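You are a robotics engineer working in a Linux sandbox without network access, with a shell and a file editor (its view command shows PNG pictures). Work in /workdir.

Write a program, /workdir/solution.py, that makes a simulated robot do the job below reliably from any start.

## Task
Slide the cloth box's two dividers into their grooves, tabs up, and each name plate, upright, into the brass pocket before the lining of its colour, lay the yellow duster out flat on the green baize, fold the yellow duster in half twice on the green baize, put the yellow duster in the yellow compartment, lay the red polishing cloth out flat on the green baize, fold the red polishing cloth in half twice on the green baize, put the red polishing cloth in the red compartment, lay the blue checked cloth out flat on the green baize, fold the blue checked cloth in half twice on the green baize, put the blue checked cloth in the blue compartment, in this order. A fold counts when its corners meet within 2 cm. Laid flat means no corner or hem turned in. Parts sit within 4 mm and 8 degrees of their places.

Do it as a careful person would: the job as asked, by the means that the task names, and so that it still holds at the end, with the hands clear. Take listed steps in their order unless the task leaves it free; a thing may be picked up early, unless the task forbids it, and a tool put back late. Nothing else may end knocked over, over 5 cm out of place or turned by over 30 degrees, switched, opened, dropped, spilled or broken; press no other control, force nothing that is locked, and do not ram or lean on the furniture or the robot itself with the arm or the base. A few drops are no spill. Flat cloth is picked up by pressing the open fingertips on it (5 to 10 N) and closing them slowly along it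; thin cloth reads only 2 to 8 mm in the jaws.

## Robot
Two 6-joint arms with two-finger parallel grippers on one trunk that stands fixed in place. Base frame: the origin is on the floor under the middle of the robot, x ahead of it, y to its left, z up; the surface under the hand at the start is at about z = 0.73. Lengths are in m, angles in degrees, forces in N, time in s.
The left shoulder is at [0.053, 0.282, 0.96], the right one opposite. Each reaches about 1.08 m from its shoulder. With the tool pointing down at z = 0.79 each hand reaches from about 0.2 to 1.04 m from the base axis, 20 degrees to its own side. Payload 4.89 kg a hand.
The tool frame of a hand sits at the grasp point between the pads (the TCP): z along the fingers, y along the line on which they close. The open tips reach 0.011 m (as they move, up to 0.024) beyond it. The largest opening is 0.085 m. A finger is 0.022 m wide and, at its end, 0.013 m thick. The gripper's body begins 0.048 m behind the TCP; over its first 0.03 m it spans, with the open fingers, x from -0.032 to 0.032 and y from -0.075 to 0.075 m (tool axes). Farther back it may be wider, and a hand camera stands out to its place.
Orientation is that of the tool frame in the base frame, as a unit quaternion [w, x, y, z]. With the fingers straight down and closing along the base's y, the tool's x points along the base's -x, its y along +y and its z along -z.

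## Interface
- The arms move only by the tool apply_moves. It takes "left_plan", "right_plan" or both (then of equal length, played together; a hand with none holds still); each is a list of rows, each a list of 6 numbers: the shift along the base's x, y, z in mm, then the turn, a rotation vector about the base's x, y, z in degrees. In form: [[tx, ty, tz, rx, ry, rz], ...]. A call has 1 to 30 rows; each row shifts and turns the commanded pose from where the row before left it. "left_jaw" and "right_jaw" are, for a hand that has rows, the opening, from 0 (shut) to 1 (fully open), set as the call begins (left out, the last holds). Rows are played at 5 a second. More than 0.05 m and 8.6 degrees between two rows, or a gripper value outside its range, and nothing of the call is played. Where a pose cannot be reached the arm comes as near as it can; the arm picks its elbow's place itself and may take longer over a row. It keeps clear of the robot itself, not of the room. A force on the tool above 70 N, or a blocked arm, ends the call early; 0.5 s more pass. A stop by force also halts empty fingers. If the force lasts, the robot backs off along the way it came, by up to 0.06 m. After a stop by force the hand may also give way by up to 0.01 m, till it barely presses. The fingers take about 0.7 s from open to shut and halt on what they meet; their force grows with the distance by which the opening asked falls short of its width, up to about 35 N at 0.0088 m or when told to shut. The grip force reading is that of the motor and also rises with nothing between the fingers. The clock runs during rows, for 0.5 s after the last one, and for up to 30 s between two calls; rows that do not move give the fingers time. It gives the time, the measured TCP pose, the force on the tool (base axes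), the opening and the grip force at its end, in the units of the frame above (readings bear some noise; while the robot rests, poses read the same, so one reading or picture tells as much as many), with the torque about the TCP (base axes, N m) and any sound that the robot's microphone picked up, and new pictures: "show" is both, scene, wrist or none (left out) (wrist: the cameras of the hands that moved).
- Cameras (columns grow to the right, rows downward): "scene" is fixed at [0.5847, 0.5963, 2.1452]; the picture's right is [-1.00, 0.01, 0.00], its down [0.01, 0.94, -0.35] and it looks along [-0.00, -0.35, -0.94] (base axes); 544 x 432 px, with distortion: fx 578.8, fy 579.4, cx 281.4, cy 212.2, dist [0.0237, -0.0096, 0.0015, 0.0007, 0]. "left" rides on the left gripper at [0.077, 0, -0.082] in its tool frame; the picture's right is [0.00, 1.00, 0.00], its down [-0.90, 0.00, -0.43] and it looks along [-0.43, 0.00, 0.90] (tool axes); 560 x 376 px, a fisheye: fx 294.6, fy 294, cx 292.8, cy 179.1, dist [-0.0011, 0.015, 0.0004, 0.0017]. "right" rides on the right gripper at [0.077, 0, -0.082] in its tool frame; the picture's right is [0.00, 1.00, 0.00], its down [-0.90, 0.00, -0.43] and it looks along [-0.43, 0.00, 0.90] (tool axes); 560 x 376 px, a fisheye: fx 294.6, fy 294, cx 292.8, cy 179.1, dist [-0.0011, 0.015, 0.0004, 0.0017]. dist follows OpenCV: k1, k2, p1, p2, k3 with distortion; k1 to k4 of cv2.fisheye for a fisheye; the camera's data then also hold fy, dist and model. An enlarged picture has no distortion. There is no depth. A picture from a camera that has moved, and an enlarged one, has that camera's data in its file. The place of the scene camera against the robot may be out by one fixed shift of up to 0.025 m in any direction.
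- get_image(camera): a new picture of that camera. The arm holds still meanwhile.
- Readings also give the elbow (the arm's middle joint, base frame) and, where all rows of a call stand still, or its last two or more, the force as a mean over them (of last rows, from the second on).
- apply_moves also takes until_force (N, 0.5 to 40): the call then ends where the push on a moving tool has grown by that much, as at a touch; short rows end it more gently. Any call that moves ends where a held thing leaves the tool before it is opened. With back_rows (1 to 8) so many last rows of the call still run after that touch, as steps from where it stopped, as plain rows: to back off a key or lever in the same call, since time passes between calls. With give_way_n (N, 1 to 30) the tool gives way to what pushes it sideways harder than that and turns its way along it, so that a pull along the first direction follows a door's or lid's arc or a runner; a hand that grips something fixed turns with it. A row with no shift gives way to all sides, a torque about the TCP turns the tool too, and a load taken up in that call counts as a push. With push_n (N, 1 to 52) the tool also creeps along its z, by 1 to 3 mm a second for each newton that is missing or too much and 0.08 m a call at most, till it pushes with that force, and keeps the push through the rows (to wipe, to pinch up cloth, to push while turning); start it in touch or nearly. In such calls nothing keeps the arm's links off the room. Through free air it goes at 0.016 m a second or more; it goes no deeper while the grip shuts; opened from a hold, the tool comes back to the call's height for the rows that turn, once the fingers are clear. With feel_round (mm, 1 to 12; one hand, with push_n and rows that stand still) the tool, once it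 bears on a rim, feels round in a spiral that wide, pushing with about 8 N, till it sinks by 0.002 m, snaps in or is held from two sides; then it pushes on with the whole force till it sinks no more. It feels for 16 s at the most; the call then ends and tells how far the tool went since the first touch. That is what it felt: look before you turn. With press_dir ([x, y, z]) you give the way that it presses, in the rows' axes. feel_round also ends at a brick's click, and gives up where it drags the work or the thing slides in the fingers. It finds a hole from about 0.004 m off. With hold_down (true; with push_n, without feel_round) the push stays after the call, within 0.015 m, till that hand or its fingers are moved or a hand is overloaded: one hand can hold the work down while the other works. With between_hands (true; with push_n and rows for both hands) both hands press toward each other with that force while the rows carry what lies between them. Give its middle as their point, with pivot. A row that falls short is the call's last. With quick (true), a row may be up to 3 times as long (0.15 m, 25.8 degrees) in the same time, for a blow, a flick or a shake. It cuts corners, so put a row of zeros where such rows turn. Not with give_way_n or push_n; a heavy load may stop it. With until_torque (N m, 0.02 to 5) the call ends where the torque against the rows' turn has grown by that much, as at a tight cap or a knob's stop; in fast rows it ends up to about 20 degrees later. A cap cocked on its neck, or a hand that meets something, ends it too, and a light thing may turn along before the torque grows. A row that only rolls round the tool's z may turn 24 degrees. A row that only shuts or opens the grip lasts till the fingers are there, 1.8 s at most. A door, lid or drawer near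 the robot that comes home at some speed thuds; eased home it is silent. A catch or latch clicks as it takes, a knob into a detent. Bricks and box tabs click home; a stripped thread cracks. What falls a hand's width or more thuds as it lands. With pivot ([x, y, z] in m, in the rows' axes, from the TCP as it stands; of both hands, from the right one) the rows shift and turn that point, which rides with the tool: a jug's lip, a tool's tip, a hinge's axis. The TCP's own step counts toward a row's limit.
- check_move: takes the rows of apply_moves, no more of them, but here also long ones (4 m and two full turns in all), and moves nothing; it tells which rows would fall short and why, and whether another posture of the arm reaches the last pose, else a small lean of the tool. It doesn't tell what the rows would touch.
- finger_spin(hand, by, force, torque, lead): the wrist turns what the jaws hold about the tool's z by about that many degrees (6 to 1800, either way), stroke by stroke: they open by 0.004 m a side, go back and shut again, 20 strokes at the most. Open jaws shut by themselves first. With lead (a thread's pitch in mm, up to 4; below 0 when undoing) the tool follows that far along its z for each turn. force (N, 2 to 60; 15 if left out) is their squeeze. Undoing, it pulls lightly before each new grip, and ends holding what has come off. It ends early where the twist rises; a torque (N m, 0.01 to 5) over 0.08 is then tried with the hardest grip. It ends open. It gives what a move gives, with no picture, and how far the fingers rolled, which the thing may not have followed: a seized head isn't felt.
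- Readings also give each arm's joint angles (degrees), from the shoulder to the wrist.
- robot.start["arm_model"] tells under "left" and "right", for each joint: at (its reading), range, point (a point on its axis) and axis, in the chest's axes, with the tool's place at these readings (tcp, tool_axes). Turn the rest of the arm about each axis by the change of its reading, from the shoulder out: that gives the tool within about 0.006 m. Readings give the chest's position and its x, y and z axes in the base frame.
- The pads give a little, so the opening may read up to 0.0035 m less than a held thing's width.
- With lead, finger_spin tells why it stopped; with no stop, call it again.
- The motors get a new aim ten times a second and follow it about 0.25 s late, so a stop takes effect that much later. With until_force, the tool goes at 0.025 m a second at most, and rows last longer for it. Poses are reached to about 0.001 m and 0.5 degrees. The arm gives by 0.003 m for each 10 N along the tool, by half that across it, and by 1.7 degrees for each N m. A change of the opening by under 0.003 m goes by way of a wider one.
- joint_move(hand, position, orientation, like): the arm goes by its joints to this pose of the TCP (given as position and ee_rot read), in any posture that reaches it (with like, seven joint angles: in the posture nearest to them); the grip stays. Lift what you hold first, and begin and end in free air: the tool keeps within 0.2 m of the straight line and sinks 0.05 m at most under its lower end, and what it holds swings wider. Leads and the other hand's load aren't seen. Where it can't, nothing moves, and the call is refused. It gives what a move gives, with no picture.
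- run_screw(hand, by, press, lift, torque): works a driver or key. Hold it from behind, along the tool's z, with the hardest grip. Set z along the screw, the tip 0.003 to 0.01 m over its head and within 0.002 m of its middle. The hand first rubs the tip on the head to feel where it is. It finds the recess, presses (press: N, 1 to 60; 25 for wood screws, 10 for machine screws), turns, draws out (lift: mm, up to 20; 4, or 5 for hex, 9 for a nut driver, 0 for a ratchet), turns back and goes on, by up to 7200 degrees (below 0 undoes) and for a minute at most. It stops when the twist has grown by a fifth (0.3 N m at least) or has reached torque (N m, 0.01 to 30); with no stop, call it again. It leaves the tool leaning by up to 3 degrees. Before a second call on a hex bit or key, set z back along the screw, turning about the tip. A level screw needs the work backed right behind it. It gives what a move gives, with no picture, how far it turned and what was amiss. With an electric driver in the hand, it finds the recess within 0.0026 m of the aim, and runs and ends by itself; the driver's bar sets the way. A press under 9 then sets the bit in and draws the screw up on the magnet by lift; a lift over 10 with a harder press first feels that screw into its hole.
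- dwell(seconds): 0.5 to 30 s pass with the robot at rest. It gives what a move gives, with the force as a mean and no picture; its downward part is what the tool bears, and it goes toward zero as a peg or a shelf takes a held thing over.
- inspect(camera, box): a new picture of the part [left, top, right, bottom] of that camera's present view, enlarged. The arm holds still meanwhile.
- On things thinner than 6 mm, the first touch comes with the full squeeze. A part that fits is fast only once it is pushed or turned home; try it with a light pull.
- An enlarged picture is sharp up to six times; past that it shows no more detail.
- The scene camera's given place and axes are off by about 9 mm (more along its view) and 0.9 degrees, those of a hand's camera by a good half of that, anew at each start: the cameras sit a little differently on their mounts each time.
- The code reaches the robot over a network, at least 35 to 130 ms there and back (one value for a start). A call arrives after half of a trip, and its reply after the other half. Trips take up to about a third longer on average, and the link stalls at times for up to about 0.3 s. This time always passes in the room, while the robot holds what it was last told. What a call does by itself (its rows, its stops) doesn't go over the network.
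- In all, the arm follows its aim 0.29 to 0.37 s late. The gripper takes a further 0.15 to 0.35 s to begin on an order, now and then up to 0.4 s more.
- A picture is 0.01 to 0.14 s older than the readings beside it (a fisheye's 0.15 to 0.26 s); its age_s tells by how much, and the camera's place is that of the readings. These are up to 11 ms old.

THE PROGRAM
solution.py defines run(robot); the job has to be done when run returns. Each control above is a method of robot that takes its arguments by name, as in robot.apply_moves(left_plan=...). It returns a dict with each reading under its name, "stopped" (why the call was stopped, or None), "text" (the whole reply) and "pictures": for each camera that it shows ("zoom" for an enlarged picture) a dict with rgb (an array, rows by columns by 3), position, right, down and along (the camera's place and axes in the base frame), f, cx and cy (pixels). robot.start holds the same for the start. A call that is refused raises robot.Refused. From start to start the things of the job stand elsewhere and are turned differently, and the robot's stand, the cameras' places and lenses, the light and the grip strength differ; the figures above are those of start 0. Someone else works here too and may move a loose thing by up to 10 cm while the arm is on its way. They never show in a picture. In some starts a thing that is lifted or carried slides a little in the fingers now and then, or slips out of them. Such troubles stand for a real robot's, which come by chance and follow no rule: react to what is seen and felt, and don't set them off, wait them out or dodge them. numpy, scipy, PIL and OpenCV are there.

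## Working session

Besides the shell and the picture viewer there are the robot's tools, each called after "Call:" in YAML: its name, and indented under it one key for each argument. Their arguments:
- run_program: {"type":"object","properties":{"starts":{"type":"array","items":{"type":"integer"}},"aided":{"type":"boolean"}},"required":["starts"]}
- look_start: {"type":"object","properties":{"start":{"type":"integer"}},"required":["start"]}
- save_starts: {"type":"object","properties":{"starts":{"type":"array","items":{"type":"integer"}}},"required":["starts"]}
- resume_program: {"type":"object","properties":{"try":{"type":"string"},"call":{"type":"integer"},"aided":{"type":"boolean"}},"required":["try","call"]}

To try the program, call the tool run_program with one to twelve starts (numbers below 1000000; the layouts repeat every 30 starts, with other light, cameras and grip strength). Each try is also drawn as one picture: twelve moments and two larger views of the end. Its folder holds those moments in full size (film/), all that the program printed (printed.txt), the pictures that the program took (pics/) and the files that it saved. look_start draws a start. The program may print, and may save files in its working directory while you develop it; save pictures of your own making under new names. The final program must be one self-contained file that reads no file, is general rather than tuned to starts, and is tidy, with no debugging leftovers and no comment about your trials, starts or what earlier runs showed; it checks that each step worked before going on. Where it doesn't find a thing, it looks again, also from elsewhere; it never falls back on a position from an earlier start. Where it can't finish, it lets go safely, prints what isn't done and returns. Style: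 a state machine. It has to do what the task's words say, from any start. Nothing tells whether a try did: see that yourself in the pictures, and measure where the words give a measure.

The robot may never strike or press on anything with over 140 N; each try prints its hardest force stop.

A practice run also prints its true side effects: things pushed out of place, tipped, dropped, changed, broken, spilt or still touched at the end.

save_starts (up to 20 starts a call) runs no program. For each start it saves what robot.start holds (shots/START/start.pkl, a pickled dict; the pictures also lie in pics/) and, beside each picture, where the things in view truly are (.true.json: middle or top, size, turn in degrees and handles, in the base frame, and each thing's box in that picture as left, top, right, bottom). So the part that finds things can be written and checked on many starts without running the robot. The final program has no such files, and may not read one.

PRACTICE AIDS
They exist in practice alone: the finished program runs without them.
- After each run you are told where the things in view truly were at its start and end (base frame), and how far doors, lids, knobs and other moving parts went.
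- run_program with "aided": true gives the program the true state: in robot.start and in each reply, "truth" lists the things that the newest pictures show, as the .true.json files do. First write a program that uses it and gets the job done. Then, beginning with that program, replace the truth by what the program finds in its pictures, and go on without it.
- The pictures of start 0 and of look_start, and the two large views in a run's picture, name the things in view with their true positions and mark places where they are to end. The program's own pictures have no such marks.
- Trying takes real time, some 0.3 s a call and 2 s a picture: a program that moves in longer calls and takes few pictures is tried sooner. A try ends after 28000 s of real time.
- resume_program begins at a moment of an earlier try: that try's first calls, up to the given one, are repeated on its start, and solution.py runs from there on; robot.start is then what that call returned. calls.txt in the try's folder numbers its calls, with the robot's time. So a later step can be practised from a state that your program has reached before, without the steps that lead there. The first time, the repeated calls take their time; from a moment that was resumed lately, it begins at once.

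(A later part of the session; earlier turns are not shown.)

```bash
cd /workdir && cat src/e_outline.py src/f_pair.py
```

```text
# ---------------------------------------------------------------- a cloth's outline

Corner = namedtuple("Corner", "tip legs angle blunt")


class Outline:
    """The outline of the cloth of one colour on the table, counter-clockwise."""

    def __init__(self, views, colour, plan, allowed=None):
        seen = np.array([view.sees(plan.points) for view in views])
        colours = np.array([view.colours(plan.points) for view in views])
        cloth = np.array([morph(coloured(c, colour), cv2.MORPH_CLOSE, 7 if colour == "blue" else 3) for c in colours])
        mask = np.all(cloth | ~seen, axis=0) & seen.any(axis=0)
        if allowed is not None:
            mask &= allowed
        self.plan = plan
        self.mask = biggest_patch(morph(mask, cv2.MORPH_OPEN, 3))
        self.picture = (colours * seen[..., None]).sum(0) / np.maximum(seen.sum(0), 1)[..., None]  #DBG
        contours, _ = cv2.findContours(self.mask.astype(np.uint8), cv2.RETR_EXTERNAL, cv2.CHAIN_APPROX_NONE)
        if not contours:
            raise Trouble(f"nothing {colour} was seen where it was looked for")
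        self.points = plan.place(contours[0][:, 0])
        x, y = self.points.T
        area = np.sum(x * np.roll(y, -1) - y * np.roll(x, -1)) / 2
        self.points, self.area = self.points[::1 if area > 0 else -1], abs(area)
        self.mask = plan.region(self.points)
        rows, columns = np.nonzero(self.mask)
        self.middle = plan.place([columns.mean(), rows.mean()])
        unseen = ~seen.any(axis=0)
        unseen[[0, -1]] = unseen[:, [0, -1]] = True
        self.cut_off = np.sum(morph(unseen, cv2.MORPH_DILATE, 5) & self.mask) * plan.cell > 0.03
        self.corners = self.find_corners() if self.area > 0.002 else []

    def covers(self, points):
        return sample(self.mask.astype(np.float32), self.plan.pixel(points)) > 0.5

    def gap(self, point):
        return np.linalg.norm(self.points - point, axis=1).min()

    def leg(self, index, sense):
        """The straight stretch that leaves the outline's point: a point of it, its way and its length."""
        run = np.roll(self.points, -index, axis=0)
        run = np.vstack([run[:1], run[:0:-1]]) if sense < 0 else run
        first = int(0.008 / self.plan.cell)
        last = first + 4
        while last < len(run) // 2:
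            chord = run[last] - run[first]
            if np.abs((run[first:last] - run[first]) @ across(unit(chord))).max() > 0.002 + 0.02 * np.linalg.norm(chord):
                break
            last += 2
        part = run[first:min(last - 3, first + int(0.07 / self.plan.cell))]
        way = np.linalg.svd(part - part.mean(0))[2][0]
        return part.mean(0), way * np.sign(way @ (run[last] - run[0])), np.linalg.norm(run[last - 2] - run[0])

    def find_corners(self):
        """The outline's convex bends, each with the two straight legs that meet in it."""
        arm = int(0.02 / self.plan.cell)
        before = self.points - np.roll(self.points, arm, axis=0)
        after = np.roll(self.points, -arm, axis=0) - self.points
        bend = np.degrees(np.arctan2(before[:, 0] * after[:, 1] - before[:, 1] * after[:, 0], np.sum(before * after, 1)))
        corners = []
        while bend.max() > 40:
            index = int(np.argmax(bend))
            bend[np.arange(index - arm, index + arm + 1) % len(bend)] = 0
            (p, u, a), (q, v, b) = self.leg(index, 1), self.leg(index, -1)
            angle = np.degrees(np.arccos(np.clip(u @ v, -1, 1)))
            tip = p + u * ((q - p) @ across(v)) / (u @ across(v)) if 50 < angle < 130 else self.points[index]
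            corners.append(Corner(tip, ((u, a), (v, b)), angle, self.gap(tip)))
        return corners

    def frame(self):
        """The corners of the smallest rectangle round it: near right, far right, far left, near left."""
        box = cv2.boxPoints(cv2.minAreaRect((self.points * 1000).astype(np.float32))).astype(float) / 1000
        return np.array(sorted(box, key=lambda p: heading(p - box.mean(0))))

    def corner_near(self, point, within=0.035):
        near = [corner for corner in self.corners if np.linalg.norm(corner.tip - point) < within]
        return min(near, key=lambda corner: np.linalg.norm(corner.tip - point), default=None)

    def quadrilateral(self):
        """Its four outermost points, in the order of frame."""
        frame = self.frame()
        return np.array([self.points[np.argmax(self.points @ unit(p - frame.mean(0)))] for p in frame])

    def ends(self):
        """The middles of its two short sides, if it is oblong."""
        a, b, c, _ = frame = self.frame()
        return self.edge_middles(unit(max(b - a, c - b, key=np.linalg.norm)), frame.mean(0))

    def edge_middles(self, way, middle):
        """Where a line through middle enters and leaves it, moved sideways to the middle of those edges."""
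        found = []
        for out in (-way, way):
            along, aside = (self.points - middle) @ out, (self.points - middle) @ across(way)
            depth = np.median(along[(along > 0) & (np.abs(aside) < 0.02)])
            band = aside[(along > depth - 0.045) & (along < depth - 0.02)]
            found.append(middle + out * depth + across(way) * (np.percentile(band, 15) + np.percentile(band, 85)) / 2)
        return found

    def straying(self, polygon):
        """How far the outline gets from a polygon."""
        contour = (polygon * 1000).astype(np.float32)
        return max(abs(cv2.pointPolygonTest(contour, tuple(p), True)) for p in self.points[::3] * 1000) / 1000
# ---------------------------------------------------------------- both hands on a cloth

LEANS = sorted(product(range(-30, 50, 10), repeat=2), key=lambda leans: leans[0] ** 2 + leans[1] ** 2)
LOOSE = 0.018
PINCH = 0.044


class Stand(namedtuple("Stand", "x y height angle span tilt", defaults=[0.0])):
    """A place of the two hands side by side, their fingers closing across the line between them.

    x, y is the middle between the fingertips, height their height over the table, angle the
    heading from the right to the left, and tilt how far the fingers point to the pair's front.
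    """

    @staticmethod
    def on(left, right, height=0.0):
        return Stand(*(left + right)[:2] / 2, height, 90 + wrap(heading(left - right) - 90),
                     np.linalg.norm((left - right)[:2]))

    @property
    def middle(self):
        return np.array([self.x, self.y])

    @property
    def front(self):
        return toward(self.angle - 90)

    def point(self, hand):
        return self.middle + toward(self.angle) * SIDE[hand] * self.span / 2

    def moved(self, by=(0.0, 0.0), **changes):
        return self._replace(x=self.x + by[0], y=self.y + by[1], **changes)

    def toward(self, other, share):
        return Stand(*(np.array(self) + share * (np.array(other) - self)))


class Pair:
    """The two hands working together on the table."""

    def __init__(self, body, table):
        self.body, self.table = body, table
        self.leans = None

    def present(self):
        left, right = (self.body.pose(hand)([0, 0, tip_reach(0)]) for hand in HANDS)
        return Stand.on(left, right, (left[2] + right[2]) / 2 - self.table.level)

    def hand_at(self, hand, stand, lean, opening):
        """A hand's pose at a stand, leaning so far outward; off the table it tilts as need be."""
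        inward = stand.angle - (180 if hand == "left" else 0)
        point = at(stand.point(hand), self.table.level + stand.height)
        for more in (0,) if stand.height < 0.002 else (0, 12, -12, 24, -24, 36, -36):
            r = turn(at(-toward(stand.angle), 0) * (stand.tilt + more)) @ pointing(inward, lean, inward)
            pose = tips_at(point, r, opening)
            if self.body.reaches(hand, pose) and (stand.height > 0.1 or self.body.room(pose, opening) > 0.004):
                return pose
        return None

    def unbroken(self, hand, poses):
        """Whether the wrist can go from each of these poses to the next without turning the long way round."""
        return np.all(np.abs(np.diff([self.body.arms[hand].yaw(pose) for pose in poses])) < 150)

    def plan(self, stands, openings, leans=None):
        """The least leans with which both hands can take these stands, and their poses there; or None."""
        known = {}

        def path(hand, lean):
            if (hand, lean) not in known:
                poses = list(takewhile(bool, (self.hand_at(hand, s, lean, w) for s, w in zip(stands, openings))))
                known[hand, lean] = poses if len(poses) == len(stands) and self.unbroken(hand, poses) else None
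            return known[hand, lean]

        for left, right in ([leans] if leans else []) + LEANS:
            if path("left", left) and path("right", right):
                paths = {"left": path("left", left), "right": path("right", right)}
                if all(self.body.clearance(dict(zip(HANDS, poses))) > 0.003 for poses in zip(*paths.values())):
                    return (left, right), paths
        return None

    def route(self, stands, opening=0.0, start=None, leans=None):
        """The leans and paths that take the hands from start through these stands, or None."""
        marks = []
        for last, stand in zip([start or self.present(), *stands], stands):
            count = int(abs(stand.angle - last.angle) // 30) + 1
            marks += [last.toward(stand, (k + 1) / count) for k in range(count)]
        planned = self.plan(marks, [opening] * len(marks), leans)
        if planned:
            return planned
        paths = {hand: [] for hand in HANDS}
        for mark in marks:
            planned = self.plan([mark], [opening], leans if mark.height < 0.07 else None)
            if planned is None:
                return None
            for hand in HANDS:
                paths[hand] += planned[1][hand]
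        return (planned[0], paths) if all(self.unbroken(hand, paths[hand]) for hand in HANDS) else None

    def prepare(self, stand, onward):
        """Choose leans for a pinch at a stand; tells whether the hands can get there and go on from it."""
        planned = abs(stand.angle - 90) < 125 and self.plan([stand, stand], [PINCH, 0])
        route = planned and self.route([stand.moved(height=0.09), stand, *onward], leans=planned[0])
        if route and self.body.passable(route[1]):
            self.leans = planned[0]
            return True
        return False

    def move(self, stands, opening=0.0, brisk=False, **how):
        """Go through stands, keeping the present leans where that can be done."""
        route = self.route(stands, opening, leans=self.leans)
        if route is None:
            raise Trouble("the two hands cannot go that way together")
        self.leans, paths = route
        (self.body.hurry if brisk else self.body.travel)(paths, **how)

    def to_lookout(self):
        """Bring the empty hands over the baize, each camera over its half."""
        here, there = self.present(), Stand(*self.table.middle, 0.27, 90, 0.19)
        wide = {hand: WIDEST for hand in HANDS}
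        route = here.span < 0.4 and self.route([here.moved(height=max(here.height, 0.11)), there])
        if route and self.body.passable(route[1]):
            self.body.hurry(route[1], jaws=wide, rest=2)
        else:
            self.table.send({hand: path[0] for hand, path in self.plan([there], [0])[1].items()}, jaws=wide, rest=2)
        self.leans = None

    def pinch(self, stand, inward=None):
        """Pinch at a stand. Given the way into the cloth, the inner fingers pin it and the outer ones scoop."""
        leans = self.leans
        self.move([stand.moved(height=0.09)], PINCH, brisk=True, jaws={hand: PINCH for hand in HANDS}, rest=1)
        self.leans = leans
        self.move([stand.moved(height=0.02), stand.moved(height=0.0005)], PINCH, step=0.025)
        if inward is None:
            self.body.pinch(HANDS)
        else:
            self.body.press(HANDS)
            self.body.sweep({hand: -inward for hand in HANDS}, PINCH, 0)
        if not all(self.body.holds_cloth(hand) for hand in HANDS):
            raise Trouble("the cloth was not caught by both hands")

    def stretch(self):
        """Draw the hands apart until the cloth is taut; gives the span at which it is barely so."""
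        if self.body.shift({hand: [0, 0.1 * SIDE[hand], 0] for hand in HANDS}, step=0.005, until_force=2):
            raise Trouble("the cloth did not come taut between the hands")
        return self.present().span - 0.006

    def let_go(self, stand, way):
        """Ease the fingers open, and draw them off so that what they held falls that way."""
        self.body.stay(HANDS, 1, jaw=LOOSE)
        offs = [stand.moved(way * far, height=stand.height + 0.025) for far in (0.03, 0.02, 0.01, 0.0)]
        self.move([next((off for off in offs if self.plan([off], [LOOSE])), offs[-1])], LOOSE, step=0.013)

    def iron(self, stand, way):
        """Pin the cloth with the rear fingers just behind a stand, and stroke the front ones out over its hem."""
        start = stand.moved(-0.014 * way, tilt=0.0)
        self.move([start.moved(height=0.035)], jaws={hand: 0 for hand in HANDS}, rest=1)
        self.move([start.moved(height=0.0005)], step=0.015)
        self.body.press(HANDS)
        self.body.sweep({hand: way for hand in HANDS}, 0, 0.034)
        self.body.shift({hand: 0.04 * UP for hand in HANDS})


# ---------------------------------------------------------------- one hand on a cloth

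BITE = 0.032


class Single:
    """One hand working on the table, its fingers closing along a given way."""

    def __init__(self, body, table, hand, way, quarter):
        """quarter is the hand's yaw counted from the way: 90 or -90."""
        self.body, self.table, self.hand = body, table, hand
        self.way, self.quarter = way, quarter

    def tips(self, point, height, lean=0.0, opening=0.0):
        """The pose with the fingertips over a point, pointing along the way by lean; None if it cannot be taken."""
        for roll in (0, 10, -10, 20, -20, 30, -30):
            r = turn(at(self.way, 0) * roll) @ pointing(heading(self.way) + self.quarter, lean, heading(self.way))
            pose = tips_at(at(point, self.table.level + height), r, opening)
            if self.body.reaches(self.hand, pose) and self.body.room(pose, opening) > 0.003:
                return pose
        return None

    def awkwardness(self, poses):
        """How far the poses lean and turn the wrist; infinite if they cannot be taken one after the other."""
        if not all(poses):
            return np.inf
        arm = self.body.arms[self.hand]
        yaws = np.array([arm.yaw(pose) - arm.heading(pose) for pose in poses])
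        if np.any(np.abs(np.diff(yaws)) > 170):
            return np.inf
        return np.mean([abs(pose.r[2, 0]) for pose in poses]) * 200 + np.abs(yaws).max() / 10

    def over_edge(self, edge):
        """The poses that bring the open fingers down on an edge that the way leads into."""
        return [self.tips(edge + self.way * (BITE - PINCH / 2), height, 3, PINCH) for height in (0.1, 0.025, 0.001)]

    def scoop(self, edge):
        """Pin the cloth with the inner finger, and scoop all layers of its edge up against it with the outer one."""
        body, hand = self.body, self.hand
        above, *down = self.over_edge(edge)
        self.table.send({OTHER[hand]: None, hand: above}, jaws={hand: PINCH}, rest=1)
        body.travel({hand: down}, step=0.025)
        body.press([hand])
        body.sweep({hand: -self.way}, PINCH, 0)
        if not body.holds_cloth(hand):
            raise Trouble("the cloth's edge was not caught")

    def let_go(self, way):
        self.body.stay([self.hand], 1, jaw=0.022)
        self.body.shift({self.hand: at(way * 0.033, 0.022)}, step=0.013)

    def stroke(self, point):
        """Pin the cloth at a point with one finger, and stroke along the way with the other."""
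        body, hand = self.body, self.hand
        above, down = (self.tips(point, height) for height in (0.035, 0.001))
        if above and down:
            body.travel({hand: [above]}, jaws={hand: 0}, rest=1)
            body.travel({hand: [down]}, step=0.015)
            body.press([hand])
            body.sweep({hand: self.way}, 0, 0.048)
            body.shift({hand: 0.04 * UP})
```

```bash
cd /workdir && cat src/g_cloth.py exp/cm.py exp/e17.py; cat dev/dbg.py; cat build.py
```

```text
# ---------------------------------------------------------------- a cloth

SIDE_LENGTH = 0.272
HEM_INSET = 0.008
END_INSET = 0.016
HEM_BEYOND_TIPS = 0.031

Hold = namedtuple("Hold", "kind a b inward")


def squareness(corner):
    """How much a bend of the outline looks like one of the cloth's own corners, from 0 to 1."""
    shortest = min(length for _, length in corner.legs)
    return float(np.exp(-((corner.angle - 92) / 20) ** 2 - (corner.blunt / 0.015) ** 2) * min(1, shortest / 0.05))


def on_hem(kind, a, b, inward):
    """The hold of a hem by its two ends."""
    way = unit(b - a)
    inward = across(way) * np.sign(across(way) @ inward)
    return Hold(kind, a + END_INSET * way + HEM_INSET * inward, b - END_INSET * way + HEM_INSET * inward, inward)


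def holds(outline, rng):
    """Ways to take hold of a cloth that is not yet flat, each with how promising it is."""
    for p, q in combinations(outline.corners, 2):
        way, length = unit(q.tip - p.tip), np.linalg.norm(q.tip - p.tip)
        (u, _), (p_in, _) = sorted(p.legs, key=lambda leg: -leg[0] @ way)
        (v, _), (q_in, _) = sorted(q.legs, key=lambda leg: leg[0] @ way)
        straight = min(u @ way, -v @ way) > np.cos(np.radians(18)) and p_in @ q_in > 0
        score = min(squareness(p), squareness(q)) * np.exp(-((length - SIDE_LENGTH + 0.004) / 0.018) ** 2)
        if straight and score > 0.15:
            hold = on_hem("hem", p.tip, q.tip, p_in + q_in)
            yield 3 + score + 0.3 * hold.inward[0] + rng.uniform(0, 0.15), hold
    for p, q in sides(outline.quadrilateral()) if outline.area > 0.045 else ():
        ends = [outline.corner_near(point, 0.02) for point in (p, q)]
        score = sum(squareness(end) for end in ends if end) / 2 + rng.uniform(0, 0.3)
        if 0.21 < np.linalg.norm(q - p) < 0.3:
            yield 1.3 + score, on_hem("side", p, q, outline.middle - p)
    for corner in outline.corners:
        for (u, run), (v, other) in (corner.legs, corner.legs[::-1]):
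            if run > 0.12 and squareness(corner) > 0.1:
                score = squareness(corner) * rng.uniform(0.3, 0.6) + 6 * min(run, 0.22) + 4 * min(other, 0.15) - 0.6
                yield score, on_hem("leg", corner.tip, corner.tip + u * min(run, rng.uniform(0.2, 0.25)), v)
    for angle in rng.uniform(0, 180, 6):
        reach = outline.points @ toward(angle)
        a, b = (p + 0.018 * unit(outline.middle - p) for p in outline.points[[np.argmin(reach), np.argmax(reach)]])
        yield 0.65 + np.linalg.norm(a - b), Hold("span", a, b, None)


class Cloth:
    """One cloth, and the moves that lay it out and fold it."""

    def __init__(self, colour, body, table):
        self.colour, self.body, self.table = colour, body, table
        self.pair = Pair(body, table)
        self.rng = np.random.default_rng(0)
        self.tried = []
        self.missed = False

    def outline(self, views, low, high, height=0.002):
        plan = Plan(low, high, self.table.level + height, 0.001)
        return Outline(views, self.colour, plan, self.table.free(plan, views))

    def look(self, height=0.002):
        """The cloth's outline on the baize, from both hands."""
        self.pair.to_lookout()
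        middle = self.table.middle
        return self.outline([self.body.look(hand) for hand in HANDS], middle - (0.2, 0.25), middle + (0.2, 0.25), height)

    def ends(self, outline):
        """Places to pinch a heap at, as (point, way into it); those farthest from its middle tend to come first."""
        picks = {int(np.argmax(outline.points @ toward(angle))) for angle in range(0, 360, 20)}
        ends = sorted(outline.points[list(picks)],
                      key=lambda p: -np.linalg.norm(p - outline.middle) * self.rng.uniform(0.85, 1.15))
        return [(p + 0.022 * unit(outline.middle - p), unit(outline.middle - p)) for p in ends] + [
            (outline.middle, toward(angle)) for angle in (0, 90)]

    def catch(self, outline):
        """Pinch a heap by an end with one hand; gives the hand."""
        body, table = self.body, self.table
        for point, inward in self.ends(outline):
            options = []
            for hand, quarter in product(HANDS, (90, -90)):
                single = Single(body, table, hand, inward, quarter)
                poses = [single.tips(point, height, 2, PINCH) for height in (0.1, 0.018, 0.0)]
                options.append((single.awkwardness(poses) - 60 * SIDE[hand] * (point[1] - table.middle[1] / 2), hand, poses))
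            cost, hand, poses = min(options, key=lambda option: option[0])
            if cost == np.inf:
                continue
            dbg_outline("heap", outline, [point])  #DBG
            table.send({OTHER[hand]: None, hand: poses[0]}, jaws={hand: PINCH})
            body.travel({hand: poses[1:2]}, step=0.03)
            body.shift({hand: -0.025 * UP}, step=0.005, until_force=4)
            body.press([hand])
            body.sweep({hand: -inward}, PINCH, 0)
            body.shift({hand: 0.06 * UP})
            if not body.holds_cloth(hand):
                raise Trouble("the heap was not caught")
            return hand
        raise Trouble("there is no room to take hold of the heap")

    def trail(self, hand):
        """Let the cloth hang from one hand, and trail it across the baize."""
        body, table, side = self.body, self.table, SIDE[hand]
        here = body.pose(hand)
        marks = [table.at(-0.02, 0.19 * side, 0.39), table.at(-0.02, 0.17 * side, 0.3),
                 table.at(-0.02, -0.08 * side, 0.07), table.at(-0.02, -0.15 * side, 0.04)]
        path = [body.stance(hand, at(here.p, table.level + 0.39), body.arms[hand].yaw(here))]
        body.travel({hand: path + [body.stance(hand, mark) for mark in marks]})
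        body.stay([hand], 1, jaw=0.02)
        body.shift({hand: [0, -0.03 * side, 0]})
        body.shift({hand: 0.08 * UP})

    def hanging(self, stand):
        slack = max(stand.span - 0.02, 0.09)
        return [stand.moved(height=0.06, span=slack), stand.moved(height=0.2, span=slack),
                Stand(self.table.middle[0] - 0.11, self.table.middle[1], 0.29, 90, slack)]

    def spread(self, outline):
        """Make one attempt to lay the cloth flat, by the most promising hold that the hands can take."""
        def promise(entry):
            score, hold = entry
            return score - (0.8 if outline.area < 0.06 else 0.1) * self.tried[-3:].count(hold.kind) ** 2 / 2

        for _, hold in sorted(holds(outline, self.rng), key=promise, reverse=True) if outline.area > 0.016 else ():
            for stand in sorted((Stand.on(hold.a, hold.b), Stand.on(hold.b, hold.a)), key=lambda s: abs(s.angle - 90)):
                if self.missed and hold.inward is not None:
                    stand = stand._replace(tilt=3 * np.sign(hold.inward @ stand.front))
                if self.pair.prepare(stand, self.hanging(stand)):
                    dbg_outline(self.colour, outline, [hold.a, hold.b], hold.kind)  #DBG
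                    dbg("hold", hold.kind, np.array(stand), self.missed)  #DBG
                    self.tried.append(hold.kind)
                    return self.lay(hold, stand)
        self.tried.append("heap")
        return self.trail(self.catch(outline))

    def lay(self, hold, stand):
        """Pinch at a stand, let the cloth hang taut between the hands, and trail it down on the baize."""
        pair, (x, y) = self.pair, self.table.middle
        scooping, self.missed = self.missed, True
        pair.pinch(stand, hold.inward if scooping else None)
        *lift, hang = self.hanging(stand)
        pair.move(lift, step=0.05)
        self.missed = False
        pair.leans = None
        pair.move([hang], step=0.05)
        span = pair.stretch()
        dbg("taut", stand.span, span)  #DBG
        whole_hem = hold.kind in ("hem", "side", "leg") and 0.21 < span < 0.26
        end = Stand(x + (0.106 if whole_hem else 0.09), y, 0.01, 90, span)
        while not pair.plan([end, end.moved((0.03, 0), height=0.035)], [LOOSE] * 2, pair.leans) and end.x > x:
            end = end.moved((-0.004, 0))
        back = self.table.near - 0.02 if whole_hem else x - 0.155
        pair.move([end._replace(x=back, height=0.28), end._replace(x=back, height=0.235),
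                   end.moved((-0.065, 0), height=0.04), end], step=0.04)
        pair.let_go(end, toward(0))
        if whole_hem:
            pair.iron(end, toward(0))

    def fold_once(self, corners, first):
        """Take a hem by its ends, and turn it over onto the opposite one."""
        pair = self.pair
        near_right, far_right, far_left, near_left = corners
        hems = [(far_left, far_right), (near_left, near_right)][::first]
        for hem, opposite in (hems, hems[::-1]):
            hold = on_hem("hem", *hem, opposite[0] - hem[0])
            goal = on_hem("hem", *opposite, -hold.inward)
            stand, way = Stand.on(hold.a, hold.b), -goal.inward
            end = Stand.on(goal.a, goal.b).moved(-way * (HEM_BEYOND_TIPS - HEM_INSET), height=0.01, span=stand.span)
            arc = [stand.toward(end, share).moved(height=height)
                   for share, height in ((0.2, 0.04), (0.47, 0.085), (0.72, 0.07), (0.93, 0.025))] + [end]
            if pair.prepare(stand, arc):
                dbg("fold one", way, np.array(stand), np.array(end), pair.leans)  #DBG
                pair.pinch(stand)
                pair.move(arc, step=0.025, rest=1)
                pair.let_go(end, way)
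                spy("released1")  #DBG
                return pair.iron(end, way)
        raise Trouble("the first fold is out of the hands' reach")

    def fold_twice(self, strip, lean):
        """Take one end of the strip by its middle, and turn it over onto the other end."""
        ends = strip.ends()
        options = []
        for (near, far), hand, quarter, more in product((ends, ends[::-1]), HANDS, (90, -90), (0, 15, 35)):
            single = Single(self.body, self.table, hand, unit(far - near), quarter)
            start, end = near + single.way * BITE, far - single.way * BITE
            tip = min(lean + more, 0)
            arc = [single.tips(start + share * (end - start), height, tip * part) for share, height, part in (
                (0.07, 0.03, 0), (0.26, 0.07, 0), (0.5, 0.085, 0.5), (0.79, 0.06, 1), (0.96, 0.02, 1), (1, 0.006, 1))]
            cost = single.awkwardness(single.over_edge(near) + arc) + more - 3 * SIDE[hand] * single.way[1]
            options.append((cost, single, near, end, arc, tip))
        cost, single, near, end, arc, tip = min(options, key=lambda option: option[0])
        if cost == np.inf:
            raise Trouble("the second fold is out of the hands' reach")
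        dbg("fold two", single.hand, single.way, single.quarter, tip, cost)  #DBG
        single.scoop(near)
        self.body.travel({single.hand: arc}, step=0.025, rest=1)
        spy("held2", single.hand)  #DBG
        single.let_go(single.way)
        spy("released2", single.hand)  #DBG
        single.stroke(end - 0.018 * single.way)
        return single, end
def truth_of(colour):
    for t in _S.get('truth') or []:
        if t['name'].startswith(colour) and ('cloth' in t['name'] or 'duster' in t['name']): return t
def corners_of(colour):
    t=truth_of(colour); return None if t is None else np.array(t['corners'])
def true_obstacles(body,table):
    from lay import truth
    T=truth(start_number()%30); c=np.array(T['yellow compartment']['top']); box=Pose.flat(c[0],c[1],table.level,T['cloth box']['yaw'])
    B=lambda P,x,y,hx,hy,h:(P*Pose([x,y,0]),np.array([hx,hy,h]))
    O=body.obstacles
    O['box']=[B(box,0,0,0.269,0.0955,0.05)]+[B(box,x,-0.1,0.0435,0.0095,0.026) for x in (-0.176,0,0.176)]+[B(box,x,-0.0965,0.035,0.008,0.07) for x in (-0.176,0,0.176)]
    for k in ('slotted block','plate block'):
        if k in T:
            t=T[k]; O[k]=[B(Pose.flat(*t['centre'][:2],table.level,t['yaw']),0,0,t['size'][0]/2,t['size'][1]/2,0.07)]
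    return box,T
def find(cloth):
    body,table,colour=cloth.body,cloth.table,cloth.colour
    h='right' if colour=='blue' else 'left'
    c=table.at(*{'yellow':(-0.04,0.36),'red':(0.23,0.36),'blue':(0,-0.28)}[colour]); views=[]
    for k,d in enumerate((0.07,-0.07)):
        table.send({OTHER[h]:None,h:body.viewpoint(h,c,0.36,0,14).shifted([0,d,0])},rest=2,jaws={h:WIDEST}); views.append(body.look(h))
    plan=Plan(c[:2]-0.18,c[:2]+0.18,table.level+0.008,0.001)
    ok=table.free(plan,views)
    if colour=='yellow': ok&=plan.points[...,0]<table.middle[0]+0.13
    return Outline(views,colour,plan,ok)
def state(o,colour,name):
    q=o.quadrilateral(); sd=np.array([np.linalg.norm(a-b) for a,b in sides(q)]); cs=[o.corner_near(p,0.02) for p in q]; C=corners_of(colour)
    dbg(name,colour,'area',round(o.area,4),'sides',sd,'stray',round(o.straying(q),4),[c and (round(c.angle),round(c.blunt*1000)) for c in cs],None if C is None else C.tolist())
    return q,sd,cs
def flat(o,colour):
    q,sd,cs=state(o,colour,'state')
    return sd.min()>0.258 and o.straying(q)<0.012 and o.area>0.0705
def recover(cloth):
    body,table,pair=cloth.body,cloth.table,cloth.pair
    held=[h for h in HANDS if 0.0006<body.opening(h)<0.012 and body.pose(h).p[2]>table.level+0.08]
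    free=[h for h in HANDS if h not in held[:1]]
    body.stay(free,1,jaw=0.03); body.shift({h:0.07*UP for h in free})
    if held:
        table.send({free[0]:None}); cloth.trail(held[0])
def fetch(cloth):
    for n in range(4):
        try: cloth.trail(cloth.catch(find(cloth))); return
        except Trouble as e: dbg('trouble',e); recover(cloth)
def flatten(cloth,tries=12,o=None):
    colour=cloth.colour; cloth.tried=[]
    for n in range(tries):
        try:
            o=o or cloth.look()
            if flat(o,colour):
                dbg_outline(colour,o,[],'flat'); dbg('FLAT after',n,cloth.tried); return o
            cloth.spread(o)
        except Trouble as e:
            dbg('trouble',e)
            try: recover(cloth)
            except Trouble as e: dbg('trouble in recovery',e)
        o=None
    raise Trouble('not flat')
def zoom_view(body,h,pts):
    pose=body.pose(h); v=View(h,body.robot.start['pictures'][h]); p0=Pose(body.robot.start[h+'_position'],pointing()); v.pose=pose*(p0.inverse()*v.given)
    px=v.project(pts); lo=np.clip(px.min(0)-8,0,[558,374]); hi=np.clip(px.max(0)+8,lo+2,[559,375])
    return body.look(h,[*lo,*hi])
def report(cloth,name,o=None):
    C=corners_of(cloth.colour); 
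    if C is None: dbg('RES',name,None); return
    d=[round(float(np.linalg.norm(a-b))*1000) for a,b in combinations(C,2)]
    dbg('RES',name,sorted(d),np.round((C-cloth.table.at(0,0))*1000).astype(int).tolist())
def snap(cloth,name):
    body,table=cloth.body,cloth.table; o=cloth.look(0.004); state(o,cloth.colour,name); report(cloth,name); C=corners_of(cloth.colour)
    f=o.frame(); vs=[zoom_view(body,h,np.array([at(p+0.012*unit(p-f.mean(0)),table.level) for p in f])) for h in HANDS]
    half=np.array([0.085,0.155 if name=='strip' else 0.085]); plan=Plan(f.mean(0)-half,f.mean(0)+half,table.level+0.004,0.0006); ims=[]
    for v in vs:
        im=np.ascontiguousarray(v.colours(plan.points))
        for c in C if C is not None else (): cv2.circle(im,tuple(int(x) for x in plan.pixel(c)),2,(255,0,255),-1)
        ims.append(im)
    n=ims[0].shape[1]//2
    dbg_image(name,(np.hstack([ims[1][:,:n],ims[0][:,n:]]) if name=='strip' else ims[int(f.mean(0)[1]<table.middle[1])])[::-1,::-1])
    return o
def run(robot):
    body,table=setup(robot); box,T=true_obstacles(body,table); S=start_number(); I=[0,1,2,3,4,5,6,7,8,9,19,26].index(S)
    cloth=Cloth(('yellow','red','blue')[I%3],body,table); cloth.rng=np.random.default_rng(S*3+500)
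    def watcher(name,h):
        v=body.look(h); report(cloth,name)
        if name=='held2': dbg_image(name,v.rgb[60:330,120:470])
    _S['spy']=watcher
    fetch(cloth); o=None
    for k in range(4):
        if body.readings['t']>400: break
        try:
            o=flatten(cloth,12,o)
            cloth.fold_once(o.quadrilateral(),(1,-1)[(I+k)%2]); o=snap(cloth,'strip')
            single,end=cloth.fold_twice(o,(-35,0)[(I//2+k)%2]); o=snap(cloth,'packet')
            above=single.tips(end,0.1); table.send({OTHER[single.hand]:None,single.hand:above})
            for s in (1,-1): single.stroke(end-0.018*single.way+0.04*s*across(single.way))
            o=snap(cloth,'packet3')
        except Trouble as e:
            dbg('FAILED',e); o=None; recover(cloth)
import os, pickle, sys, time, re
import numpy as np, cv2
np.set_printoptions(precision=4, suppress=True, linewidth=220)
_S = {"log": None, "n": 0, "t0": time.time(), "t": 0, "v": 0, "im": 0, "off": False}
def dbg(*a):
    if _S["off"]:
        if _S["off"] == "print": print(*a)
        return
    if _S["log"] is None: _S["log"] = open("log.txt", "a")
    print(f"[c{_S['n']} t{_S['t']:.0f} r{time.time()-_S['t0']:.0f}]", *a, file=_S["log"], flush=True)
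def dbg_call(body, plans, jaws, options):
    r = body.readings; _S["n"] += 1; _S["t"] = r["t"]
    extra = [l[:170] for l in r["text"].split("\n") if not l.startswith(("left_", "right_", "t:", "chest", "left joints", "right joints", "stops so far"))]
    o = ""
    for k, p in plans.items():
        h = k[:-5]
        o += f" {h[0].upper()}{len(p)} {np.array(r[h+'_position'])} F{r.get(h+'_mean force', r[h+'_contact_force'])} T{r[h+'_wrist_torque']} w{r[h+'_opening']*1000:.1f}"
    for h, g in (_S.pop("goal", None) or {}).items():
        o += f" err{h[0]}{np.round((np.array(r[h+'_position']) - g) * 1000, 1)}"
    dbg("  mv", o, options or "", extra or "")
def dbg_view(camera, picture, mount, grip=None):
    _S["n"] += 1; _S["v"] += 1
    os.makedirs("views", exist_ok=True)
    p = dict(picture); p["rgb"] = cv2.imencode(".png", p["rgb"])[1]
    pickle.dump((camera, p, mount, grip and (grip[0].p, grip[0].r, grip[1])), open(f"views/{_S['n']:04d}.pkl", "wb"))
    dbg("  look", camera)
def load_view(f):
    camera, p, mount, *g = pickle.load(open(f, "rb")); p["rgb"] = cv2.imdecode(p["rgb"], 1)
    load_view.grip = g[0] if g else None
    return camera, p, mount
def dbg_image(name, rgb):
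    if _S["off"]:
        _S["last"] = rgb; return
    os.makedirs("dbg", exist_ok=True); _S["im"] += 1
    cv2.imwrite(f"dbg/{_S['n']:04d}_{_S['im']:03d}_{name}.jpg", np.ascontiguousarray(np.clip(rgb, 0, 255).astype(np.uint8)[..., ::-1]), [cv2.IMWRITE_JPEG_QUALITY, 92])
def start_number():
    m = re.search(r"start(\d+)", os.getcwd()); return int(m.group(1)) if m else -1
def dbg_save(name, obj):
    pickle.dump(obj, open(name, "wb"))

def get_view(L, f):
    c, p, m = load_view(f); g = load_view.grip
    return L.View(c, p, m, g and (L.Pose(g[0], g[1]), g[2]))
def dbg_outline(name, outline, marks=(), text=""):
    im = np.ascontiguousarray(outline.picture).astype(np.uint8); P = outline.plan
    px = lambda p: tuple(int(round(v)) for v in P.pixel(p))
    for c in getattr(outline, "corners", []):
        for u, L in c.legs: cv2.line(im, px(c.tip), px(c.tip + u * L), (255, 255, 255), 1)
    for m in marks: cv2.circle(im, px(m), 7, (255, 0, 255), 2)
    im = np.ascontiguousarray(im[::-1, ::-1])
    cv2.putText(im, f"{text} {outline.area:.4f}", (4, im.shape[0] - 6), 0, 0.6, (0, 0, 0), 3)
    cv2.putText(im, f"{text} {outline.area:.4f}", (4, im.shape[0] - 6), 0, 0.6, (255, 255, 255), 1)
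    dbg_image(name, im)
def dbg_goal(body, paths):
    _S["goal"] = {h: p[-1].p for h, p in paths.items()}
def spy(name, hand="left"):
    if _S.get("spy"): _S["spy"](name, hand)
def dbg_fit(views, edges, place, finds):
    _S["fit"] = (views, edges, place, finds)
def fit_picture(k=0, scale=1):
    views, edges, place, finds = _S["fit"]; v = views[k]
    im = cv2.resize(v.rgb.astype(np.uint8), None, fx=scale, fy=scale, interpolation=cv2.INTER_CUBIC); P = lambda p: np.round(((p + 0.5) * scale - 0.5) * 16).astype(np.int32)
    for i in set(finds[k][:, 0].astype(int)) | {i for i, e in enumerate(edges) if e.hull is None}:
        cv2.polylines(im, [P(v.project(place(np.linspace(edges[i].a, edges[i].b, 10))))], False, (0, 255, 255), 1, cv2.LINE_AA, 4)
    for r in finds[k]: cv2.circle(im, tuple(int(x) for x in P(r[2:4])), 16, (255, 0, 255), -1, cv2.LINE_AA, 4)
    return im
def dbg_shot(name, k=0):
    im = fit_picture(k); s = 560 / im.shape[1]
    dbg_image(name, cv2.resize(im, None, fx=s, fy=s, interpolation=cv2.INTER_AREA))
def note_truth(reply):
    for t in reply.get("truth") or []:
        _S.setdefault("T", {}).setdefault(t["name"], [])
    for name in {t["name"] for t in reply.get("truth") or []}:
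        _S["T"][name] = [t for t in reply["truth"] if t["name"] == name]
def off_truth(name, place):
    T = _S.get("T", {}); p = place.p
    if "divider" in name: name = "divider"
    if name == "cloth box":
        if name not in T: return None
        t = T[name][0]; p = place([0, -0.007, 0.025])
    else:
        if not T.get(name): return None
        t = min(T[name], key=lambda t: np.linalg.norm(np.array(t["centre"]) - p)); p = place([0, 0, t["size"][2] / 2])
    per = 360 if name == "cloth box" else 180
    return "off", np.round((p - t["centre"]) * 1000, 1).tolist(), round((place.yaw - t["yaw"] + (90 if name in ("divider", "slotted block") else 0) + per / 2) % per - per / 2, 1), t.get("tilt")
#!/usr/bin/env python3
"""build.py [experiment.py ...] : development build;  build.py final : the clean file"""
import sys,glob,re
args=sys.argv[1:]
parts=[open(f).read().rstrip('\n')+'\n' for f in sorted(glob.glob('/workdir/src/*.py'))]
src='\n\n'.join(parts)
hook="import sys; sys.path.insert(0, '/workdir/dev'); from dbg import *; from dbg import _S\n"
open('/workdir/dev/lib.py','w').write(hook+src)
if args==['final']:
    src=''.join(l for l in src.splitlines(True) if not l.rstrip().endswith('#DBG'))
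    assert 'dbg' not in src.lower()
else:
    src=hook+src+''.join('\n\n'+open(a).read() for a in (['/workdir/exp/common.py']+args if args else []))
open('/workdir/solution.py','w').write(src)
compile(src,'solution.py','exec')
```

```bash
cd /workdir && for s in 9 26; do echo "== $s"; grep -n -B8 -A3 "left the tool" runs/023_start$s/log.txt | cut -c1-260; done; echo; grep -h "gauge" runs/023_start*/log.txt | sed -E 's/\[[0-9. ]+\] \[[0-9. ]+\] //' | cut -c1-200
```

```text
== 9
214-[c128 t156 r333]   mv  R4 [ 0.4952 -0.379   0.8328] F[-0.7, 0.0, 0.3] T[-0.03, -0.01, 0.0] w4.1  
215-[c129 t157 r334]   mv  R3 [ 0.4935 -0.3781  0.9033] F[1.3, 0.3, -0.7] T[-0.02, 0.01, -0.01] w4.1 errr[-0.5  1.3  0.5]  
216-[c130 t160 r337]   mv  R15 [0.5691 0.0891 0.8494] F[0.1, 0.0, 0.5] T[0.02, 0.03, -0.01] w4.1 errr[ 1.7 -1.7  0.6]  
217-[c131 t162 r338]   mv  L5 [0.5643 0.2828 0.8958] F[0.9, -1.48, -0.18] T[-0.02, -0.02, -0.01] w85.3 errl[-0.1 -3.3  4.7] {'quick': True} 
218-[c132 t162 r340]   look left
219-[c133 t162 r341]   look left
220-[c133 t162 r341] gauge [-0.3055 -0.3029  1.5409  0.4407 -0.2422  0.3039] [58.  3. 45.  3. 57. 52.] [58.  3. 70.  3. 58. 52.] ('off', [-0.3, -0.6, -0.4], -0.4, 0)
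221-[c134 t164 r343]   mv  L3 [0.4839 0.4846 0.978 ] F[0.4, 0.3, 0.1] T[0.0, -0.01, -0.01] w85.3 errl[-3.5  3.8 -2.4] {'quick': True} 
222:[c135 t167 r345]   mv  R16 [0.6593 0.1054 0.9003] F[0.4, 1.4, -0.8] T[-0.01, 0.08, -0.01] w0.0 errr[-89.6 -13.9  -4.1]  ['heard: thud', 'stopped in row 10 (right hand): the held thing left the tool; the commanded pose is now the measured one']
223-[c135 t167 r345] TROUBLE red name plate the right hand did not get where it was sent
224-[c136 t167 r346]   look scene
225-[c137 t169 r347]   mv  L1 [0.4842 0.4847 0.9781] F[-0.21, -0.02, -0.21] T[0.01, 0.02, 0.0] w85.3 R1 [0.6589 0.1054 0.901 ] F[0.07, -0.04, -0.14] T[0.01, 0.01, 0.01] w85.0  
== 26
241-[c147 t167 r355]   look right
242-[c148 t169 r356]   mv  R4 [ 0.7403 -0.156   0.8682] F[0.3, -0.4, 0.2] T[-0.04, -0.01, 0.04] w4.1  
243-[c149 t172 r358]   mv  R14 [ 0.5664 -0.2081  0.8515] F[-0.4, -0.6, -0.9] T[-0.04, 0.01, 0.02] w4.1 errr[0.4 0.7 0.4]  
244-[c150 t174 r360]   mv  L5 [ 0.5657 -0.0153  0.8904] F[1.15, -2.13, -0.01] T[0.01, 0.0, -0.02] w85.2 errl[ 1.3 -0.2 -0.4] {'quick': True} 
245-[c151 t174 r361]   look left
246-[c152 t174 r362]   look left
247-[c152 t174 r362] gauge [ 0.5368 -0.5005  5.8742 -0.0554 -0.9834  0.0276] [57.  3. 45.  3. 55. 50.] [57.  3. 70.  3. 56. 50.] ('off', [2.1, -2.4, -0.3], 0.3, 1)
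248-[c153 t176 r364]   mv  L3 [0.4875 0.1819 0.9792] F[0.0, 0.1, 0.6] T[-0.04, -0.04, -0.01] w85.2 errl[ 0.1  2.3 -0.9] {'quick': True} 
249:[c154 t179 r366]   mv  R16 [ 0.7343 -0.1584  0.9097] F[1.47, 0.46, 1.22] T[0.02, -0.02, 0.03] w0.0 errr[-5.  -2.8 -1.2]  ['stopped in row 16 (right hand): the held thing left the tool; the commanded pose is now the measured one']
250-[c154 t179 r366] TROUBLE red name plate the right hand did not get where it was sent
251-[c155 t179 r367]   look scene
252-[c156 t181 r368]   mv  L1 [0.4877 0.1818 0.9796] F[0.02, -0.03, 0.12] T[0.0, 0.0, 0.02] w85.2 R1 [ 0.7343 -0.1586  0.9096] F[-0.11, -0.23, 0.13] T[-0.01, -0.02, -0.02] w85.3  

[c109 t120 r277] gauge [-1.2752 -2.5798  0.1263  0.4596 -0.386  -0.043 ] ('off', [0.5, -2.8, -0.4], 0.2, 0)
[c124 t140 r299] gauge [ 0.2167  1.1026 -0.1131  0.0054  0.0141 -0.0683] ('off', [-0.0, -1.7, -0.5], 0.6, 1)
[c139 t159 r320] gauge [ 0.0441  0.0657  0.0262  0.0597  0.043  -0.0365] ('off', [-0.2, -2.1, -0.9], 0.1, 0)
[c166 t199 r355] gauge [ 0.6805 -0.8629  0.5128  0.5229 -0.1245 -0.0706] ('off', [0.4, -1.4, -0.7], 0.3, 0)
[c181 t219 r375] gauge [ 0.3215 -0.1893  4.9567  0.5963 -0.6268 -0.0433] ('off', [0.8, -1.1, -0.7], -0.1, 0)
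[c205 t255 r407] gauge [ 0.1848 -0.8751  6.8689  0.4829 -0.3138 -0.1352] ('off', [0.7, -1.3, -0.7], -0.1, 0)
[c23 t31 r47] gauge [ 0.3327 -0.0072  2.2452  1.5899 -0.0306 -0.6087] ('off', [0.4, -0.6, 0.0], 0.1, 0)
[c47 t66 r88] gauge [-2.7331 -0.0063  0.0322  1.7893  0.3181 -0.1555] ('off', [0.3, -1.5, 0.1], 0.1, 1)
[c109 t118 r284] gauge [ 0.5738 -0.3827  1.0051  0.4238  0.3079 -0.4286] ('off', [-0.2, -0.5, -0.1], 0.7, 1)
[c133 t153 r317] gauge [ 3.348  -1.0086 -1.885   0.2896 -0.262  -0.4396] ('off', [0.6, -0.9, -0.0], 0.3, 1)
[c148 t172 r337] gauge [-0.0781 -0.1113 -0.9578  0.4121 -0.0382  0.0071] ('off', [0.3, -1.9, 0.7], 0.4, 0)
[c163 t191 r356] gauge [-0.1295 -0.0014  0.8024 -0.3066  0.0861 -0.0454] ('off', [0.6, -1.8, -0.4], 0.5, 1)
[c187 t226 r387] gauge [ 0.408  -3.1319  2.5546 -0.4817  0.3105 -0.0599] ('off', [1.8, -2.7, -1.9], -0.2, 0)
[c124 t136 r323] gauge [-1.7471 -2.8406  3.1363 -0.1493  0.8706 -0.0131] ('off', [3.1, -2.8, -1.1], 0.0, 0)
[c138 t155 r342] gauge [ 0.4118  1.2235 -0.5646  0.4046 -0.6104 -0.2183] ('off', [1.7, -2.5, -0.6], 0.6, 1)
[c152 t174 r362] gauge [ 0.5368 -0.5005  5.8742 -0.0554 -0.9834  0.0276] ('off', [2.1, -2.4, -0.3], 0.3, 1)
[c170 t202 r387] gauge [-2.3697 -3.6283  4.4888 -0.1707  0.1077 -0.1169] ('off', [2.1, -3.7, -1.3], -0.2, 1)
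[c185 t221 r407] gauge [ 0.0428  0.8841 -0.6527  0.04    0.4265 -0.1499] ('off', [2.2, -2.4, -1.0], 0.0, 0)
[c200 t240 r428] gauge [-0.2626 -0.8777  0.2615  0.0362  0.4356  0.0265] ('off', [2.4, -3.2, -2.0], 0.1, 0)
[c90 t106 r260] gauge [-0.099  -0.0028  2.2841 -1.8653  0.1193 -0.0317] ('off', [0.8, 1.1, 0.5], 0.4, 0)
[c105 t124 r283] gauge [ 0.1061 -0.0009  0.0222 -0.0858 -0.055   0.0186] ('off', [0.6, 0.4, -0.2], 0.2, 2)
[c158 t198 r363] gauge [-1.44   -0.3507  2.7262  0.4548 -0.038   0.0056] ('off', [0.5, -1.2, -0.1], 0.2, 0)
[c173 t220 r387] gauge [-0.3694 -0.3538  3.0155  0.3025  0.1877 -0.01  ] ('off', [0.5, -1.0, -0.9], 0.1, 0)
[c23 t35 r87] gauge [-1.1477 -0.0047  2.8312  1.5821  0.0952 -0.0261] ('off', [0.5, -1.1, 0.0], -0.5, 0)
[c141 t158 r349] gauge [-2.3195 -3.5785  2.4228 -0.4531  0.3802 -0.0127] ('off', [2.0, -3.6, -1.7], 0.4, 0)
[c156 t178 r371] gauge [ 0.0729  0.0413 -0.05    0.0968 -0.1746 -0.1087] ('off', [2.7, -3.6, -1.7], 0.1, 1)
[c171 t199 r393] gauge [-0.1446 -0.0144 -0.0624 -0.0536  0.0623  0.0249] ('off', [2.2, -3.7, -1.7], -0.0, 0)
[c109 t121 r281] gauge [-1.6417 -2.493   1.655   0.0995  0.2366 -0.8225] ('off', [0.3, -3.0, -1.4], 0.6, 1)
[c128 t149 r306] gauge [  9.4655  -0.0151  -0.8603   0.0025 -10.7046 -12.552 ] ('off', [-0.1, -1.3, -1.8], 11.0, 1)
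[c109 t115 r241] gauge [-2.0055 -1.4686 -0.2593  0.2658  0.1669 -0.2085] ('off', [1.2, -1.5, -1.6], 0.1, 0)
[c109 t126 r306] gauge [ 1.6461 -0.1114  0.374   0.451  -0.4957  0.2704] ('off', [-1.2, -0.8, -1.1], 0.1, 0)
[c133 t162 r341] gauge [-0.3055 -0.3029  1.5409  0.4407 -0.2422  0.3039] ('off', [-0.3, -0.6, -0.4], -0.4, 0)
[c151 t190 r367] gauge [ 0.48   -0.404   0.3926  0.3052 -0.1071  0.0891] ('off', [-0.6, -1.2, -0.3], -0.2, 0)
[c166 t210 r390] gauge [-0.2881 -0.0697 -0.4708  0.0791  0.455   0.1491] ('off', [-0.1, -1.1, -0.2], 0.2, 1)
```

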